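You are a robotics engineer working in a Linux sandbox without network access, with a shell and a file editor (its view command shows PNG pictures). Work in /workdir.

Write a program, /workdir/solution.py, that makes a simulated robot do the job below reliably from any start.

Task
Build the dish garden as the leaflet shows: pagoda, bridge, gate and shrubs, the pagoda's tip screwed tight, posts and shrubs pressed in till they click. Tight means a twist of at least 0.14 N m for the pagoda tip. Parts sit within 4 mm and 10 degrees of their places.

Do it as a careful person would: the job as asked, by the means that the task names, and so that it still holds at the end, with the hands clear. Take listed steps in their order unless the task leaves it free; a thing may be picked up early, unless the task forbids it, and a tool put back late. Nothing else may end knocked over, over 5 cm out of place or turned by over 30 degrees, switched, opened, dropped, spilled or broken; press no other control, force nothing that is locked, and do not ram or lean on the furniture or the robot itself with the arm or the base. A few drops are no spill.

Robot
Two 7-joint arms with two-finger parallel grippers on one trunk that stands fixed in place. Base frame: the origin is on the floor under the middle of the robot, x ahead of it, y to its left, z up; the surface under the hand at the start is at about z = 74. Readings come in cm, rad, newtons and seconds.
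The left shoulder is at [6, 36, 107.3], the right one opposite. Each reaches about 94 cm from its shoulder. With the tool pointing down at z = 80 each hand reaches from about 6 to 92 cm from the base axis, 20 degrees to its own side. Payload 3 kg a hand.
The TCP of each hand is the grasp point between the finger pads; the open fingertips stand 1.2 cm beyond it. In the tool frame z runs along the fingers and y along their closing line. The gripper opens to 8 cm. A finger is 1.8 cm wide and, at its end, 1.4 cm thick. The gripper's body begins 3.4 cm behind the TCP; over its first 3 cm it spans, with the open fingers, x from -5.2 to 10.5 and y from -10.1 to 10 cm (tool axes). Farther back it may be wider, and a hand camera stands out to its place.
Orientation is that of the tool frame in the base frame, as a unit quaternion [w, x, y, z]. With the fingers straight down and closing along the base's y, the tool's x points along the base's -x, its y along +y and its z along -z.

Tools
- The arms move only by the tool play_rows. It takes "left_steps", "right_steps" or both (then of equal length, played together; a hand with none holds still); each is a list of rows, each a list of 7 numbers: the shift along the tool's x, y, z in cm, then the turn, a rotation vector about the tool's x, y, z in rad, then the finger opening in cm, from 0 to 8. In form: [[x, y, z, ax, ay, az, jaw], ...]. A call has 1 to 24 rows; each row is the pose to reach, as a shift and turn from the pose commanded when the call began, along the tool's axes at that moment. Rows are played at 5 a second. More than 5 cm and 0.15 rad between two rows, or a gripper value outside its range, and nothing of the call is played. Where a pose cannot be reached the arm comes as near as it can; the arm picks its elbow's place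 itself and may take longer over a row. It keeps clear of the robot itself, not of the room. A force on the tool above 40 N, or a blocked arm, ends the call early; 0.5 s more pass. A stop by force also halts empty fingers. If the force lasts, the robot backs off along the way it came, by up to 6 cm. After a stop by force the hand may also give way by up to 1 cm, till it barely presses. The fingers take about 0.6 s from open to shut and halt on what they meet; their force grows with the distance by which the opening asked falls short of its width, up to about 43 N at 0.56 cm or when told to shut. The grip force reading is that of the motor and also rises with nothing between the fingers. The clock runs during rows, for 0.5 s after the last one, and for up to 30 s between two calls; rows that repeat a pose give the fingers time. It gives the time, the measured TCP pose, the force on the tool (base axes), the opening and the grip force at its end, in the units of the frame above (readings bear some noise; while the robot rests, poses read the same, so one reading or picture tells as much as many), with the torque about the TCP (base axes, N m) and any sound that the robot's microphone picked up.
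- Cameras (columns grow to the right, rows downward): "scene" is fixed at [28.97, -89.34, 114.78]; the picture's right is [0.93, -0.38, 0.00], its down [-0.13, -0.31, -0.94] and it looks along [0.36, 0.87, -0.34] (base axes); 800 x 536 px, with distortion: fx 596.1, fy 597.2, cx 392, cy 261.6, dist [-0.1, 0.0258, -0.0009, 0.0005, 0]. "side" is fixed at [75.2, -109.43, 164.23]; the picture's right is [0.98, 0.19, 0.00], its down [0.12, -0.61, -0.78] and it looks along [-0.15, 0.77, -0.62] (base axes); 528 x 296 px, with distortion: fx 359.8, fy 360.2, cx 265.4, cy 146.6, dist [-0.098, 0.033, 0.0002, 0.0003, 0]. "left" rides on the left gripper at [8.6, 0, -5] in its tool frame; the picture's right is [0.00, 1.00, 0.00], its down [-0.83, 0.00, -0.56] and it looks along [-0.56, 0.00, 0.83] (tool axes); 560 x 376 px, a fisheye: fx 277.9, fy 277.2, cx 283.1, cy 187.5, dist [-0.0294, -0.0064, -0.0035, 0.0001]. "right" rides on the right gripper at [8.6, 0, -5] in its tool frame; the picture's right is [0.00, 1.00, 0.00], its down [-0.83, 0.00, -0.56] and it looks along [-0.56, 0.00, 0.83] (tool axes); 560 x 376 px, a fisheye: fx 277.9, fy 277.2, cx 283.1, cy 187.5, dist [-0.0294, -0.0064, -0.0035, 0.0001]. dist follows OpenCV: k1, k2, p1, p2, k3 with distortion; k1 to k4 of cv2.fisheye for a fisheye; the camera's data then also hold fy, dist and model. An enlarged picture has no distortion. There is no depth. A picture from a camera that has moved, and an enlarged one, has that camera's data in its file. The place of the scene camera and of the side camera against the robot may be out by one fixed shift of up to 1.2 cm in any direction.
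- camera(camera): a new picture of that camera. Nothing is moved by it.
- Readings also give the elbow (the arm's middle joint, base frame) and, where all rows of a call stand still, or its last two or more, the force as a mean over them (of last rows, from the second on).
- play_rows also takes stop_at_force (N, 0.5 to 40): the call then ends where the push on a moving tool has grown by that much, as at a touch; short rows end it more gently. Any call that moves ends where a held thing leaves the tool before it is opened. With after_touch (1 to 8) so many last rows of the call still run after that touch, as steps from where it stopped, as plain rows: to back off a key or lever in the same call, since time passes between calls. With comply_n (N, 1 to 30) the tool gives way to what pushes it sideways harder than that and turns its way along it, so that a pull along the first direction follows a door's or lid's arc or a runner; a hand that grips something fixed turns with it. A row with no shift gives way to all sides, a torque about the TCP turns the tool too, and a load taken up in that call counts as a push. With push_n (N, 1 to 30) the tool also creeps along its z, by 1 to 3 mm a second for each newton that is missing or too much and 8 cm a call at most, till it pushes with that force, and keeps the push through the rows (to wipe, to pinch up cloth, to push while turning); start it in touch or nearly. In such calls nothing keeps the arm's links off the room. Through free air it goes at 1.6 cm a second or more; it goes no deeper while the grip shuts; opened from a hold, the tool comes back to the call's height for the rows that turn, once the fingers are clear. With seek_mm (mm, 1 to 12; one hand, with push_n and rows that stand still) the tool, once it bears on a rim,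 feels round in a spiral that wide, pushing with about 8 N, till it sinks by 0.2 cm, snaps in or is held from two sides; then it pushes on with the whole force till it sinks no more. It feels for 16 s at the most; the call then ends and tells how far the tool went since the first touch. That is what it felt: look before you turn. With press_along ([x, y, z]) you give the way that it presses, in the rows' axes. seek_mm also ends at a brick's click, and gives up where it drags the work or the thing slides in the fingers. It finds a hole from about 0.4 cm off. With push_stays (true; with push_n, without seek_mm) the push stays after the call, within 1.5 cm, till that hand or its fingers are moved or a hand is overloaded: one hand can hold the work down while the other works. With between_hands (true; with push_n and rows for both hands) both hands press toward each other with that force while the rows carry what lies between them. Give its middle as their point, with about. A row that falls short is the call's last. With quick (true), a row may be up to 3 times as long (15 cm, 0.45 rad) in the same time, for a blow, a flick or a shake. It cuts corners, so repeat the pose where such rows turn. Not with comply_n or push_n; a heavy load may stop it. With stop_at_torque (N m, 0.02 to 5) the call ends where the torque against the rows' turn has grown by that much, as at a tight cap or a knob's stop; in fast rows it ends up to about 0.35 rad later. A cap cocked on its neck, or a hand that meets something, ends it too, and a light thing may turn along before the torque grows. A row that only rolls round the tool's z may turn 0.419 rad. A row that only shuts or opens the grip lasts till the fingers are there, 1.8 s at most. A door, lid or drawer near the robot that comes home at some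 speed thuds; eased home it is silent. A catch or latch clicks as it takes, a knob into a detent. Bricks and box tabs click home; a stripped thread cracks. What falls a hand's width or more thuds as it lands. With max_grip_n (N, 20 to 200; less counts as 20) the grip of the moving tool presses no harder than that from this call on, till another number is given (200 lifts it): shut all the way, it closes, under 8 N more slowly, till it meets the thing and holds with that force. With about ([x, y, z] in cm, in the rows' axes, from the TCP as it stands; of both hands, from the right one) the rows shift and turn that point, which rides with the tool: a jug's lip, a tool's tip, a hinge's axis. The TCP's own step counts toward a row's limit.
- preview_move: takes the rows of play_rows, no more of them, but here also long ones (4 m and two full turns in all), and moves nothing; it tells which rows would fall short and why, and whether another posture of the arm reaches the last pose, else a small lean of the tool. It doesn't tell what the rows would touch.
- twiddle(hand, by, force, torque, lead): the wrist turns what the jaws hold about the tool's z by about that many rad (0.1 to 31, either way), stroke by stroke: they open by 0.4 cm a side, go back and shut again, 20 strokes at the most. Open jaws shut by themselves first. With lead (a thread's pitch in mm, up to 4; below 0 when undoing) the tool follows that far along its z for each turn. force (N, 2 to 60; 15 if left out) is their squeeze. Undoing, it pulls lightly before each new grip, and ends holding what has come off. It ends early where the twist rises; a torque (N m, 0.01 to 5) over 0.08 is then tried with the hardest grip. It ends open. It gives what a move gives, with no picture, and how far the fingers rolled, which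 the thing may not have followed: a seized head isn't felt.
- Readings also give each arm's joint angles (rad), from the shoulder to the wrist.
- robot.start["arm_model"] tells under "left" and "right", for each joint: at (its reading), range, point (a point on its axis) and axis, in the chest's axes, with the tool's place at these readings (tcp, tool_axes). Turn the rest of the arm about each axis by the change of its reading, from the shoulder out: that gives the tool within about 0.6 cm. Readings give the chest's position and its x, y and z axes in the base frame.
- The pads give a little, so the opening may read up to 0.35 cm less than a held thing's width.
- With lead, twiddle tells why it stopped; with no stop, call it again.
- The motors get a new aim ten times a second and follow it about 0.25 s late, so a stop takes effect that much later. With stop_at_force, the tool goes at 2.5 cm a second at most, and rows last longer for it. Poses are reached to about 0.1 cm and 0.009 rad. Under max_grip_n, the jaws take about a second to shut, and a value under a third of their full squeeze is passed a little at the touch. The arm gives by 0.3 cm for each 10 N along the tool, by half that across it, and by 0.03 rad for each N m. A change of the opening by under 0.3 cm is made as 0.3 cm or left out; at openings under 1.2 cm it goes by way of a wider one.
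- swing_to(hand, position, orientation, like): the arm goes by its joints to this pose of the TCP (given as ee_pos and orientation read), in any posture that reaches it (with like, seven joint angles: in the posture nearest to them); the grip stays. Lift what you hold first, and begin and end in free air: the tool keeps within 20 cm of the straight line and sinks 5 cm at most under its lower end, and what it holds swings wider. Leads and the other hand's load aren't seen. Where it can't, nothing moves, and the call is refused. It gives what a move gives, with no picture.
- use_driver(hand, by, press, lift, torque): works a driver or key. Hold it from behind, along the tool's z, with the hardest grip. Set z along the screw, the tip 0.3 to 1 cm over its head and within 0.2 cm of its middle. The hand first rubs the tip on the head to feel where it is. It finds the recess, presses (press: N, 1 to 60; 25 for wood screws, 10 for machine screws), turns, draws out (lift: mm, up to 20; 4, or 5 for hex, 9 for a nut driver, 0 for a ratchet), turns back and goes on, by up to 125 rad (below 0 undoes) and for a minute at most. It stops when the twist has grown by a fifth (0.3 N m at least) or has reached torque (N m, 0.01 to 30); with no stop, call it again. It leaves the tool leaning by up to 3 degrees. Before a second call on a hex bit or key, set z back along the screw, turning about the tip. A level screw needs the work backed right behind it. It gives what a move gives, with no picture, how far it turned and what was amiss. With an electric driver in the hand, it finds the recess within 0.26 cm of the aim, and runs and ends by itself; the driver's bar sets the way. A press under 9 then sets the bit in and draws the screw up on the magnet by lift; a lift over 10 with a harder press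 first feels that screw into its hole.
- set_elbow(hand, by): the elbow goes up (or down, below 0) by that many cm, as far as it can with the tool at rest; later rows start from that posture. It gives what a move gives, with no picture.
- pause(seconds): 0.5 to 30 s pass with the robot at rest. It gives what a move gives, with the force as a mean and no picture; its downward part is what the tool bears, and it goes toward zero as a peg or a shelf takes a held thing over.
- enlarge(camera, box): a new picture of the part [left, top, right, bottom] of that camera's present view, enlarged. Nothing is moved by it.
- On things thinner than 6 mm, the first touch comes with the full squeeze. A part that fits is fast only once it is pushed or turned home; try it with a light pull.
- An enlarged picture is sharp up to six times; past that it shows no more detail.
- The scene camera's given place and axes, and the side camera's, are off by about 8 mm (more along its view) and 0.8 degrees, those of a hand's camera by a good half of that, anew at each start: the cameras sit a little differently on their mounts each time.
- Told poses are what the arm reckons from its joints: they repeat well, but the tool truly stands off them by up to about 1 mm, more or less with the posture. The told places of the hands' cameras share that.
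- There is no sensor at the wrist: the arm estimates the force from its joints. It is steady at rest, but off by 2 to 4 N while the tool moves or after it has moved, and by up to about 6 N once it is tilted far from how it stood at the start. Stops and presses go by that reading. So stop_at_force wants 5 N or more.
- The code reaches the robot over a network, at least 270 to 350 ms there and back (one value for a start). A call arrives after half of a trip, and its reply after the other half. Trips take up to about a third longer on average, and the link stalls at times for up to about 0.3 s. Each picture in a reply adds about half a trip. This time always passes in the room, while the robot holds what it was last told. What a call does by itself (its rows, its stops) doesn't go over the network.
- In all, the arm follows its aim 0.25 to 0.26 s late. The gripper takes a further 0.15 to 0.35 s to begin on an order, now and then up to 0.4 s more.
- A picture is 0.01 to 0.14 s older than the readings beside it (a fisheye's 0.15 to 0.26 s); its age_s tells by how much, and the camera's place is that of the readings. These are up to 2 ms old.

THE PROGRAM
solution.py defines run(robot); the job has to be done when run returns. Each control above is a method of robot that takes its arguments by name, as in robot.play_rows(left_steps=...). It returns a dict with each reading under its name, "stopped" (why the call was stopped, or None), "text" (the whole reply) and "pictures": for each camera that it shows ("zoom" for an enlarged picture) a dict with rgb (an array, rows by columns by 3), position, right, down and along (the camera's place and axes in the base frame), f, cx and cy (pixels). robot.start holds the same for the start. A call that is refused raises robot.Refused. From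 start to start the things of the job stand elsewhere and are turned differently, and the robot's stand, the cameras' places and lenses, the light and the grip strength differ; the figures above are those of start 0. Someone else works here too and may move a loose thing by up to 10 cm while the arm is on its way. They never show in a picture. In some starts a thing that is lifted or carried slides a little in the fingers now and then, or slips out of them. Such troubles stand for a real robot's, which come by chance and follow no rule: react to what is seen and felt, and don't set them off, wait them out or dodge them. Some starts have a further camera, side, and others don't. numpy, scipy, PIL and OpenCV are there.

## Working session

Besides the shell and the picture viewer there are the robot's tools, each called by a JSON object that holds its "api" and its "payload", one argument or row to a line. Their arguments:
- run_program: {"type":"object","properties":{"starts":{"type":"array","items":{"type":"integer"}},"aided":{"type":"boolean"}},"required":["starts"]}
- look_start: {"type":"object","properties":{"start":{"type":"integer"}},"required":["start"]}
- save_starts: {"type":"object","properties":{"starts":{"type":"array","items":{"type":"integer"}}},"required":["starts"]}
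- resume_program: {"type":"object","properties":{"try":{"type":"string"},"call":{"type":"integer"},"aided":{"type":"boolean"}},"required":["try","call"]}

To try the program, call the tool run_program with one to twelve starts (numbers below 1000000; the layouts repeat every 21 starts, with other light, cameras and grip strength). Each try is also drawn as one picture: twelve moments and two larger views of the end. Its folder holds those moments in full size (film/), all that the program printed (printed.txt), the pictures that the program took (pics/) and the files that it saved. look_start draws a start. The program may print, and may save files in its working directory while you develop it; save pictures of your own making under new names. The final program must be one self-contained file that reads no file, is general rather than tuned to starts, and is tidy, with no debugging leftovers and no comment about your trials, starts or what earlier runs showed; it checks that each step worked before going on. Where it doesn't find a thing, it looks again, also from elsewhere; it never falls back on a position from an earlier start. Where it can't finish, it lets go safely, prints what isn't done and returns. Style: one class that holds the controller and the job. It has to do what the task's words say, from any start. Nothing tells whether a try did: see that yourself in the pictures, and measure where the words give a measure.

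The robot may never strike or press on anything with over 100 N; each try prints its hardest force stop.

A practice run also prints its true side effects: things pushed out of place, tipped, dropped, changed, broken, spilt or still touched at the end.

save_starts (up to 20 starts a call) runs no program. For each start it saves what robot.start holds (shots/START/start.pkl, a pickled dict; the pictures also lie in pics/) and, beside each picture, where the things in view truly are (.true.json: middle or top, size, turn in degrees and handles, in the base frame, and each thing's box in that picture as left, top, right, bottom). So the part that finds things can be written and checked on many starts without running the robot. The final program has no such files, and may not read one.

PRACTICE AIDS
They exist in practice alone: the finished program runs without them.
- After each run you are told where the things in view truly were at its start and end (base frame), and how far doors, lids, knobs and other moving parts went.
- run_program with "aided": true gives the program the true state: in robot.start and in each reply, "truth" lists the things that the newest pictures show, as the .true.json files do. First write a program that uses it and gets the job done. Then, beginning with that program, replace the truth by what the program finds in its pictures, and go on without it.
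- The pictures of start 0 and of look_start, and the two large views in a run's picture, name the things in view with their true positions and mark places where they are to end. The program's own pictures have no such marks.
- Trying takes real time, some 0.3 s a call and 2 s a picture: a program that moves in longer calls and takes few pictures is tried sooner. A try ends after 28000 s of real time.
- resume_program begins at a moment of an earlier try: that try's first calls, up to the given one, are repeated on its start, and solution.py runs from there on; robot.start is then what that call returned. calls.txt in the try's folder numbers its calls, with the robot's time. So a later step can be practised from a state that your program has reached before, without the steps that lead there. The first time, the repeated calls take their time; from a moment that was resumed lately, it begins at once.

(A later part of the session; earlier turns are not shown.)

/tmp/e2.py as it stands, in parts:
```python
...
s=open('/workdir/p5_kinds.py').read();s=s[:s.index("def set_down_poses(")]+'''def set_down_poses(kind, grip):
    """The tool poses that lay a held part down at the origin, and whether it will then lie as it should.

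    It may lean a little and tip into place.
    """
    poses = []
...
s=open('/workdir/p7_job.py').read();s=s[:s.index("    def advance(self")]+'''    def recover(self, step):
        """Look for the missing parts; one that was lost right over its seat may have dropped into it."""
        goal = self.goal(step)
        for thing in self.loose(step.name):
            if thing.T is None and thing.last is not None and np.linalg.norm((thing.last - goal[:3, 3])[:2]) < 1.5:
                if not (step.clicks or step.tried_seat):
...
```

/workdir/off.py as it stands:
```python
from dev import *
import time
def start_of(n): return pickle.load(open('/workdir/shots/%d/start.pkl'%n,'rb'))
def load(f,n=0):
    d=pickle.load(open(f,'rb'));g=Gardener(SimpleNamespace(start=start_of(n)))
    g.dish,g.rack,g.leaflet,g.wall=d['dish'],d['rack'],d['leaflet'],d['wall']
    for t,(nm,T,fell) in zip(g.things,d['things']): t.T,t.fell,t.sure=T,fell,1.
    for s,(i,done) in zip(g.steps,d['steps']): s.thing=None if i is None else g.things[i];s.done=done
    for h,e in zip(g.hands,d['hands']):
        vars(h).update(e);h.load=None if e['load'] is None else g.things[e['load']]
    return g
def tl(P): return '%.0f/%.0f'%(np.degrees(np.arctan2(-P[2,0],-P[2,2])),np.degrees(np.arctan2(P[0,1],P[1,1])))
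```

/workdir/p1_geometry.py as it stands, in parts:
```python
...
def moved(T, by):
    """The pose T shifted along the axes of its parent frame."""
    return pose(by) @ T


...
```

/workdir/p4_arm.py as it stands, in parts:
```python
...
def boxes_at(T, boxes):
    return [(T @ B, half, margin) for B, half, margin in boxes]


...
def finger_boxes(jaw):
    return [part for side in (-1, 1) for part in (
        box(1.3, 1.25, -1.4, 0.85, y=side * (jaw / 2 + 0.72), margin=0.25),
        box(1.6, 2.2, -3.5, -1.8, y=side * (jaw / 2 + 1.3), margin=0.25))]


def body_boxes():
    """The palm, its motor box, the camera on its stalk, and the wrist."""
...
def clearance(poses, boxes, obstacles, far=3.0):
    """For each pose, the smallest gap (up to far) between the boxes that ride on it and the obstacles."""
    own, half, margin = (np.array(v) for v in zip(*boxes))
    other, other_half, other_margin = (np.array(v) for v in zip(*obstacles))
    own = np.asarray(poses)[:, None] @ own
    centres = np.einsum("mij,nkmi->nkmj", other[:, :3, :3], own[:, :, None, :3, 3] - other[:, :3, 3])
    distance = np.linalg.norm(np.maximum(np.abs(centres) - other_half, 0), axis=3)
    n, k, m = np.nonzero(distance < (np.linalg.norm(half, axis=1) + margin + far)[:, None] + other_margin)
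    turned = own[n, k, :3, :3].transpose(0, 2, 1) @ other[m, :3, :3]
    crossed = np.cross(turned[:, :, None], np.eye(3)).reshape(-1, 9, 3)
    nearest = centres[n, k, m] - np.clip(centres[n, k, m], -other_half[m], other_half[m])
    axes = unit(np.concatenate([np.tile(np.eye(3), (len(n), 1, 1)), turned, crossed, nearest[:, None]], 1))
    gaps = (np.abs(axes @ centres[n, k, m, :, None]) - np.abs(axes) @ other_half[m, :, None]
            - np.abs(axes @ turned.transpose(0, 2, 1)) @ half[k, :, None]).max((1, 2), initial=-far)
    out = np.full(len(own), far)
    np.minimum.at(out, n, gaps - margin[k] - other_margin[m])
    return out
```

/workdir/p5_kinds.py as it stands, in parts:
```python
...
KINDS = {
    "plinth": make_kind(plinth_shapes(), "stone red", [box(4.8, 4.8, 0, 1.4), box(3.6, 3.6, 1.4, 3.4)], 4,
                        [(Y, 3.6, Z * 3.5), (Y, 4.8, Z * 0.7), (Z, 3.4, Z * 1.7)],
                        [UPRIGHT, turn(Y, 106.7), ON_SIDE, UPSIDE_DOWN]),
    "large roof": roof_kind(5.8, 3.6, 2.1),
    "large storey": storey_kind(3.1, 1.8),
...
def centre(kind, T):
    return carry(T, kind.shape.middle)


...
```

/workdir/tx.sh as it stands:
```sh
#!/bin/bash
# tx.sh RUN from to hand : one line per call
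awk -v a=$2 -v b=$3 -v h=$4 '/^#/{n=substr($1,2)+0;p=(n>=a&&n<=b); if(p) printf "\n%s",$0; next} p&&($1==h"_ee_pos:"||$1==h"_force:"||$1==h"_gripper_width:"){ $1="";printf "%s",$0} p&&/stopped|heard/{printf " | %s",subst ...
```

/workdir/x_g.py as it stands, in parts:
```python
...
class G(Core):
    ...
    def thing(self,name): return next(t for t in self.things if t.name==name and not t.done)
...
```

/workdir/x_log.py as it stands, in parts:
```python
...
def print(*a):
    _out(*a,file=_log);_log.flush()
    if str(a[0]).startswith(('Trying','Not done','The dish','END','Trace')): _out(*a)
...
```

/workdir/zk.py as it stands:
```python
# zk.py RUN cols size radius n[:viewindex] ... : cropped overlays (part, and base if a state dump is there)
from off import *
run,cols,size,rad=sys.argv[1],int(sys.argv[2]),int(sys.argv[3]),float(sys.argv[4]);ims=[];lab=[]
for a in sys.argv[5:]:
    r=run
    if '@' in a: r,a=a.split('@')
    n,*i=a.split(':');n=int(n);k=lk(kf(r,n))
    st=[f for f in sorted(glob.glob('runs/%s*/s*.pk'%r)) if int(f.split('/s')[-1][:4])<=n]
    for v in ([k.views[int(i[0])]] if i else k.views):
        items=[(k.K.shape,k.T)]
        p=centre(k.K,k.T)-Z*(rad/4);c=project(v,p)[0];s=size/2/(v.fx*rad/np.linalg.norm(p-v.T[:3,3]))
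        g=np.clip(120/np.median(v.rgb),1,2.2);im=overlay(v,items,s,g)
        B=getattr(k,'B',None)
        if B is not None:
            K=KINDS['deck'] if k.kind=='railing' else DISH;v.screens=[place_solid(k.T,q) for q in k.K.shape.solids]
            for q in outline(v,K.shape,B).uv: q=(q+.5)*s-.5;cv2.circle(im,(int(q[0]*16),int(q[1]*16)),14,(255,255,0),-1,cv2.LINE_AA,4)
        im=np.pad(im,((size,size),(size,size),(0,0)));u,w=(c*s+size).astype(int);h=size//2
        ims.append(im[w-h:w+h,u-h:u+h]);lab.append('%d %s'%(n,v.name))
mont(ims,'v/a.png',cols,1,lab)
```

View /workdir/v/a.png

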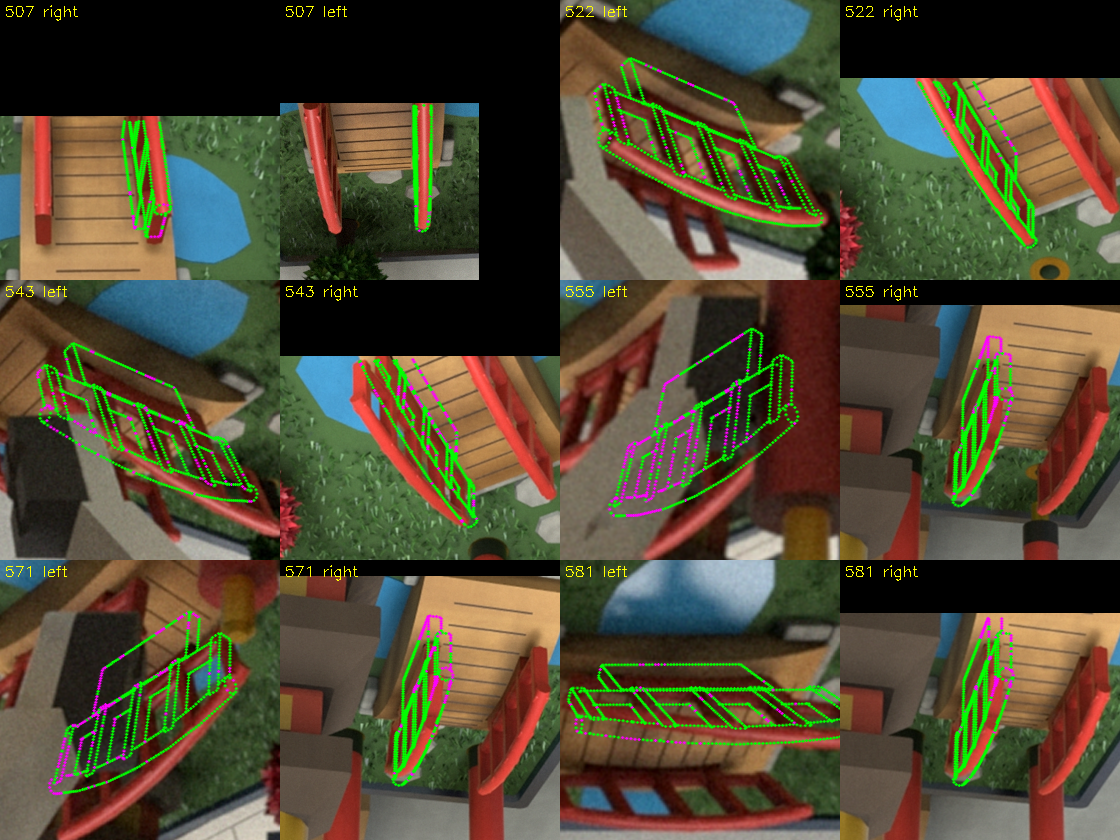

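```bash
cd /workdir && ./tx.sh 036_start9 521 541 left | cut -c1-110; cat > t17.py <<'E'
from off import *
g=load('runs/036_start9/s0541_adv.pk');L=g.hands[0];s=[s for s in g.steps if s.name=='railing'][0];B=boxes_at(s.thing.T,s.thing.kind.boxes)
P=moved(L.T,Z*(82.02-L.T[2,3]));print(P[:3,3],tl(P),L.width,[round(clearance([P],[b],B,5)[0],2) for b in finger_boxes(L.width)+body_boxes()])
E
ls runs/036_start9 | grep "^s05"; python3 t17.py
```

```text
#521 enlarge {'camera': 'left', 'box': [96, 3, 468, 375]}
#522 enlarge {'camera': 'right', 'box': [230, 143, 333, 245]}
#523  {} [71.39, 11.64, 83.71] [0.5, 1.8, 1.0] 1.48
#524  {} [71.31, 11.68, 83.7] [-0.1, 1.4, 1.7] 1.48
#525  {} [71.37, 11.73, 83.8] [-1.0, 1.5, 1.0] 1.48
#526  {} [71.4, 11.65, 83.7] [0.7, 2.4, 0.2] 1.48
#527  {'saf': 5} [71.32, 11.67, 83.05] [-1.5, 2.6, -0.5] 1.48 | stopped in row 9 (left hand): the force on the
#528  {'saf': 5.5} [71.38, 11.7, 82.18] [-0.9, 1.4, 1.5] 1.48 | stopped in row 15 (left hand): the force on th
#529  {'saf': 6} [71.34, 11.66, 82.18] [-0.5, 2.3, 2.7] 1.48 | stopped in row 6 (left hand): the force on the 
#530  {'saf': 37} [71.41, 11.67, 82.16] [-1.8, 2.4, 10.7] 1.48
#531  {} [71.34, 11.66, 82.17] [-0.4, 3.8, 1.9] 1.48
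#532  {'saf': 37} [71.41, 11.63, 82.15] [-2.9, 5.6, 15.2] 1.48
#533  {} [71.35, 11.69, 82.17] [-0.7, 3.0, 0.0] 1.48
#534  {'saf': 37} [71.43, 11.64, 82.13] [-5.2, 6.2, 18.8] 1.48
#535  {} [71.36, 11.68, 82.17] [-0.1, 2.8, -0.8] 1.48
#536  {'saf': 37} [71.47, 11.6, 82.12] [-5.2, 5.5, 22.2] 1.48
#537  {} [71.39, 11.64, 82.16] [3.3, 0.4, 0.0] 1.48
#538  {'saf': 37} [71.4, 11.65, 82.02] [-10.2, 5.8, 29.5] 1.48 | heard: snap
#539  {} [71.38, 11.66, 82.02] [2.6, -1.0, -1.4] 1.48
#540  {} [71.36, 11.66, 82.02] [0.3, 2.1, 1.1] 3.08
#541  {} [71.34, 11.69, 86.15] [-0.9, 2.7, 0.6] 3.08

s0505_adv.pk
s0507_adv.pk
s0517_adv.pk
s0541_adv.pk
s0543_adv.pk
s0552_adv.pk
s0569_adv.pk
s0571_adv.pk
s0578_adv.pk
s0589_adv.pk
[71.34 11.69 82.02] 0/155 3.08 [np.int64(5), np.int64(5), np.int64(2), np.int64(2), np.int64(3), np.int64(5), np.int64(4), np.int64(5), np.int64(5), np.int64(5), np.int64(5)]
```

```bash
cd /workdir && sed -i 's/out = np.full(len(own), far)/out = np.full(len(own), float(far))/' p4_arm.py && python3 why.py 036_start0 036_start10 036_start12 035_start4 035_start3 035_start7 035_start11 2>&1 | sed 's/  */ /g' | cut -c1-170; grep "ident" runs/036_start2/log.txt | grep green | head -5; grep -m3 find_parts runs/036_start2/log.txt
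```

```text
036_start0 dish [68.499 -2.365] leaflet [82.724 -3.201] -95 wall 64.5
small roof [ 94.766 -31.223 74.85 ] axis [-0. 0. -1.] x [-0.33 -0.944 -0. ] []
 r -48/-180 w4.3 body -2.40 (part 1 vs [90. -4. 87.]) fing 0.27 arm 0.39 post 2.3 miss 0.00 j [ 0.1 1.6 -0.1 0.5 -0.1 0.1 -3. ]
 r -53/-165 w3.8 body -2.40 (part 1 vs [90. -4. 87.]) fing 0.26 arm 0.02 post inf miss 0.62 j [ 0.2 1.7 -0.4 0.5 -0.4 0.2 -2.2]
 r -48/165 w5.3 body -2.40 (part 1 vs [90. -4. 87.]) fing 0.27 arm 1.72 post inf miss 0.85 j [-0. 1.6 0.3 0.5 0.1 0.2 -3.6]
 r -48/-165 w3.8 body -2.40 (part 1 vs [90. -4. 87.]) fing 0.27 arm 0.06 post inf miss 1.23 j [ 0.1 1.6 -0.3 0.5 -0.3 0.3 -2.3]
 r -42/-180 w4.3 body -2.40 (part 1 vs [90. -4. 87.]) fing 0.28 arm 2.06 post inf miss 1.38 j [ 0.1 1.6 -0. 0.5 -0. 0.3 -3. ]
036_start10 dish [72.625 -2.857] leaflet [ 84.743 -10.725] -90 wall 59.5
green shrub [94.774 42.152 75.893] axis [0.026 1. 0. ] x [ 0. 0. -1.] []
 l -48/180 w6.5 body 1.22 (part 2 vs [75. 27. 75.]) fing 0.50 arm -1.35 post 2.4 miss 0.00 j [-0.1 1.6 0.1 0.5 0.1 0.2 -3.3]
 l -42/180 w6.5 body 1.50 (part 0 vs [ 0. 0. 64.]) fing 0.50 arm -0.78 post inf miss 2.10 j [-0.1 1.6 0.1 0.5 0. 0.3 -3.3]
 l -48/-165 w6.4 body 1.28 (part 2 vs [ 0. 0. 64.]) fing 0.50 arm 0.62 post inf miss 3.11 j [-0.3 1.6 0.7 0.6 -0.3 0.2 -3.6]
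 l -42/-165 w6.4 body 1.50 (part 0 vs [ 0. 0. 64.]) fing 0.50 arm 2.82 post inf miss 3.63 j [-0.2 1.6 0.4 0.5 -0. 0.4 -3.6]
 l -53/-165 w6.4 body 0.63 (part 2 vs [ 0. 0. 64.]) fing 0.50 arm -1.11 post inf miss 3.41 j [-0.4 1.7 0.9 0.6 -0.5 0.2 -3.6]
036_start12 dish [68.632 -4.754] leaflet [ 82.209 -11.329] -89 wall 59.5
red shrub [91.414 17.493 75.893] axis [-0.114 0.993 -0. ] x [ 0. -0. -1.] []
 l 37/45 w4.1 body -1.09 (part 3 vs [75. 27. 75.]) fing 0.50 arm -0.16 post 1.0 miss 0.00 j [ 0.1 1.5 0.2 0.6 0.3 0.6 -1. ]
 l -28/-150 w4.3 body -0.07 (part 0 vs [ 90. -11. 87.]) fing 0.50 arm 2.12 post inf miss 0.85 j [ 0.2 1.5 0.1 0.5 0.1 0.7 -3.6]
 l 28/30 w4.3 body -0.07 (part 0 vs [ 90. -11. 87.]) fing 0.50 arm 2.10 post inf miss 0.88 j [ 0.2 1.5 0.1 0.5 0.1 0.7 -0.5]
 l -28/-165 w5.3 body -1.54 (part 1 vs [ 90. -11. 87.]) fing 0.50 arm 3.00 post 0.7 miss 0.00 j [ 0.2 1.5 0. 0.7 0. 0.5 -3.2]
 l 28/15 w5.3 body -1.54 (part 1 vs [ 90. -11. 87.]) fing 0.50 arm 3.00 post 0.7 miss 0.00 j [ 0.2 1.5 0. 0.6 0. 0.5 -0.1]
035_start4 dish [68.549 3.666] leaflet [85.305 -1.158] -90 wall 64.5
red shrub [94.399 29.199 75.893] axis [-0.282 -0.959 -0. ] x [ 0. 0. -1.] []
 l -42/-165 w6.4 body -0.38 (part 0 vs [93. -1. 87.]) fing 0.50 arm -0.73 post 2.1 miss 0.00 j [ 0. 1.5 0.1 0.6 0.2 0.3 -3.6]
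 l 37/0 w6.2 body -1.30 (part 1 vs [93. -1. 87.]) fing 0.50 arm 1.67 post 1.3 miss 0.00 j [ 0.1 1.5 -0. 0.6 -0.1 0.4 0.2]
 l -42/-180 w6.2 body -1.30 (part 1 vs [93. -1. 87.]) fing 0.50 arm 0.14 post 1.4 miss 0.00 j [ 0.1 1.5 -0.1 0.7 -0.1 0.2 -3. ]
 l -42/165 w4.8 body -2.40 (part 1 vs [93. -1. 87.]) fing 0.50 arm 1.69 post 1.5 miss 0.00 j [ 0.2 1.5 -0.2 0.6 -0.3 0.3 -2.4]
 l -48/165 w4.8 body -2.40 (part 1 vs [93. -1. 87.]) fing 0.50 arm -0.57 post 2.1 miss 0.00 j [ 0.2 1.5 -0.4 0.7 -0.3 0.2 -2.2]
035_start3 dish [60.105 0.909] leaflet [85.382 -1.048] -90 wall 64.5
plinth [ 91.596 -28.574 75.7 ] axis [-0. 0. 1.] x [ 0.43 0.903 -0. ] [('right', 2, '7.7')]
 r 37/-30 w7.0 body 0.51 (part 0 vs [93. -1. 87.]) fing 0.28 arm 3.00 post 0.5 miss 0.00 j [-0.1 1.4 0.3 0.9 0.3 0.3 -0.8]
 r 28/-30 w7.0 body -0.05 (part 0 vs [93. -1. 87.]) fing 0.28 arm 3.00 post 0.3 miss 0.00 j [ 0. 1.4 0.1 0.7 0.2 0.6 -0.7]
 r -53/165 w7.1 body -0.39 (part 0 vs [93. -1. 87.]) fing 0.17 arm -0.19 post 2.8 miss 0.00 j [-0.1 1.4 0.4 1. -0.1 -0.2 -3.6]
 r -42/165 w7.1 body -0.88 (part 0 vs [93. -1. 87.]) fing 0.11 arm 3.00 post 2.1 miss 0.00 j [-0. 1.3 0.2 1. 0.1 0.1 -3.6]
 r 37/-45 w5.5 body -0.99 (part 3 vs [ 83. -40. 75.]) fing 0.28 arm 3.00 post 0.5 miss 0.00 j [-0.1 1.4 0.3 0.7 0.4 0.6 -1.2]
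035_start7 dish [73.199 4.413] leaflet [85.785 -1.133] -90 wall 64.5
small storey [ 81.367 -13.689 74.8 ] axis [-0. -0. 1.] x [0.998 0.059 0. ] []
 r 37/-60 w3.5 body -0.98 (part 0 vs [93. -1. 87.]) fing 0.08 arm 3.00 post 0.8 miss 0.00 j [-0.1 1.1 0.4 1.4 0.4 0.3 -1.4]
 r 28/-60 w3.5 body -1.23 (part 0 vs [93. -1. 87.]) fing 0.13 arm 3.00 post 0.1 miss 0.00 j [ 0.1 1.1 0.3 1.3 0.3 0.4 -1.2]
 r 28/-45 w3.5 body -0.19 (part 0 vs [77. -4. 81.]) fing -0.45 arm 3.00 post 0.7 miss 0.00 j [ 0.1 1.1 0.2 1.4 0.2 0.3 -0.8]
 r 0/-135 w3.5 body -1.47 (part 0 vs [93. -1. 87.]) fing -0.05 arm 3.00 post 0.0 miss 0.00 j [ 0.3 1.3 0. 0.8 0. 1. -2.1]
 r -0/45 w3.5 body -1.47 (part 0 vs [93. -1. 87.]) fing -0.05 arm 3.00 post 0.0 miss 0.00 j [0.3 1.3 0. 0.8 0. 1. 1.1]
035_start11 dish [76.4 -1.267] leaflet [90.486 -7.83 ] -91 wall 59.5
railing [87.84 22.492 78.071] axis [ 0. -0. 1.] x [-0.012 -1. -0. ] []
 l 15/45 w2.9 body -0.87 (part 3 vs [81. 32. 79.]) fing -0.22 arm 3.00 post 0.1 miss 0.00 j [ 0.1 1.3 0.1 0.8 0.1 0.8 -0.7]
 l 15/-45 w2.9 body -2.00 (part 0 vs [81. 26. 79.]) fing -0.17 arm 2.57 post inf miss 2.09 j [ 0.2 1.5 -0.1 0.5 -0.1 1.1 1.1]
 l -15/135 w2.9 body -2.00 (part 0 vs [81. 26. 79.]) fing -0.17 arm 2.57 post inf miss 2.13 j [ 0.2 1.5 -0.1 0.5 -0.1 1.1 -2.1]
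 l -15/-135 w2.9 body -0.65 (part 2 vs [81. 26. 79.]) fing -0.22 arm 3.00 post inf miss 4.00 j [-0. 1.3 0.3 0.8 -0.2 0.9 -3.6]
 l -15/-89 w0.5 body 0.35 (part 1 vs [81. 26. 79.]) fing 0.50 arm 3.00 post inf miss 9.35 j [0.1 1.5 0.2 0.5 0.1 1.3 1.6]
 l 15/82 w0.5 body 1.01 (part 6 vs [71. 7. 92.]) fing 0.46 arm 0.42 post 0.0 miss 0.00 j [ 0.4 1.2 0.1 0.9 0.2 0.9 -1.1]
 l 15/82 w0.5 body 1.39 (part 5 vs [71. 7. 89.]) fing 0.46 arm -0.04 post 0.2 miss 0.00 j [ 0.4 1.3 0.1 0.7 0.2 1. -1.1]
 l -15/-98 w0.5 body 1.50 (part 0 vs [ 0. 0. 64.]) fing 0.46 arm -0.04 post inf miss 0.10 j [0.4 1.3 0.1 0.7 0.2 1. 2.1]
 r 0/82 w0.5 body 1.50 (part 0 vs [ 0. 0. 64.]) fing 0.50 arm 3.00 post 0.5 miss 0.00 j [ 0.4 1.2 -0. 0.8 -0. 1.1 1.9]
 r -0/-98 w0.5 body 1.50 (part 0 vs [ 0. 0. 64.]) fing 0.50 arm 3.00 post 0.0 miss 0.00 j [ 0.4 1.2 -0. 0.8 -0. 1.1 -1.3]
 r -0/-98 w0.5 body 1.50 (part 0 vs [ 0. 0. 64.]) fing 0.50 arm 3.00 post 0.2 miss 0.00 j [ 0.4 1.2 -0. 0.8 -0. 1.1 -1.3]
    ident #33 green shrub 0.85 [66.74 50.38 75.89] tilt 90
    reident green shrub 0.71 [66.93 50.18 75.89] tilt 90
  find_parts #78 [('green shrub', False)]
  find_parts #124 [('green shrub', False)]
  find_parts #183 [('green shrub', False)]
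```

View /workdir/runs/036_start2/film.png

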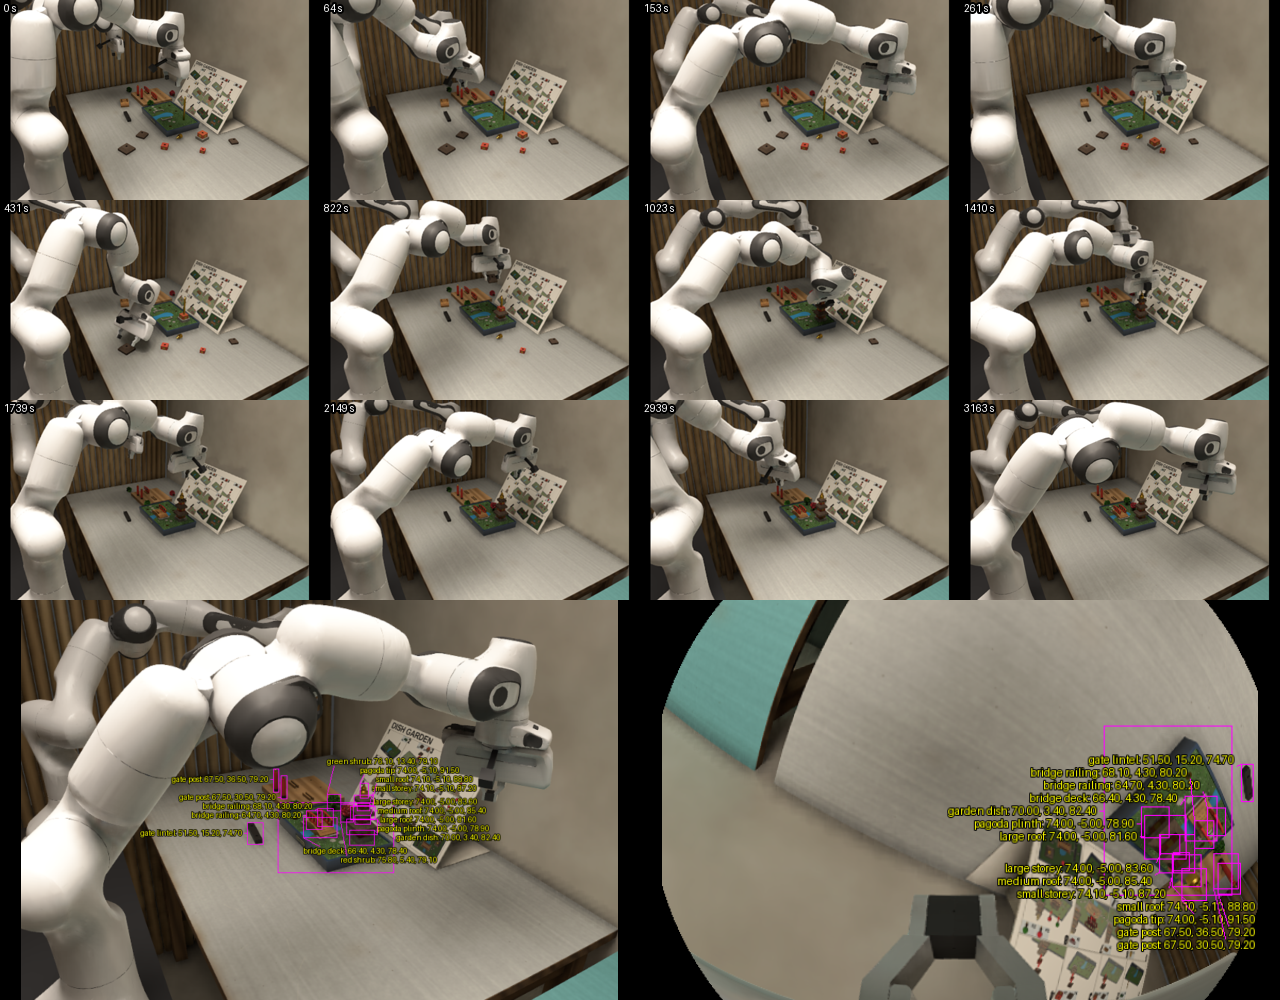

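```bash
cd /workdir && cat > t18.py <<'E'
from off import *
out=[]
for f in sorted(glob.glob('runs/%s/k*_id.pk'%sys.argv[1]))[:int(sys.argv[3])]:
    d=pickle.load(open(f,'rb'))
    if d['kind']==sys.argv[2] and d['T'] is not None: out.append('%d:%.2f@%.0f,%.0f'%(int(f.split('/k')[1][:4]),d['merit'],*centre(KINDS[d['kind']],d['T'])[:2]))
print(*out)
E
python3 t18.py 036_start2 "green shrub" 70
```

```text
32:0.17@69,20 33:0.85@67,50 56:0.21@70,18 61:0.23@71,18 66:0.12@69,20 71:0.16@68,17 76:0.08@69,17 91:0.06@70,18 94:0.12@70,18 97:0.18@70,20 102:0.16@70,18 107:0.22@71,18 112:0.10@69,20 117:0.15@68,17 122:0.10@69,17 149:0.08@70,18 152:0.11@70,17 155:0.18@69,20 156:0.09@71,-8 161:0.18@70,18 166:0.23@71,18 171:0.11@69,20 176:0.16@67,17 181:0.10@69,17 214:0.12@70,18 217:0.20@69,20 223:0.15@69,18 228:0.18@71,18 233:0.10@69,20 238:0.17@67,17 271:0.12@66,19 274:0.09@68,19 277:0.17@68,20 282:0.16@68,19 287:0.18@69,19 292:0.11@67,21 297:0.11@68,19 302:0.08@67,19 362:0.12@68,19 365:0.08@68,20 368:0.17@68,20 373:0.14@68,19 378:0.20@70,20 383:0.12@67,21 388:0.13@68,19 393:0.02@66,19 422:0.09@68,19
```

```bash
cd /workdir && python3 zk.py 036_start2 4 250 6 32 56 61 66 71 76 97 277
```

```text
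(no output)
```

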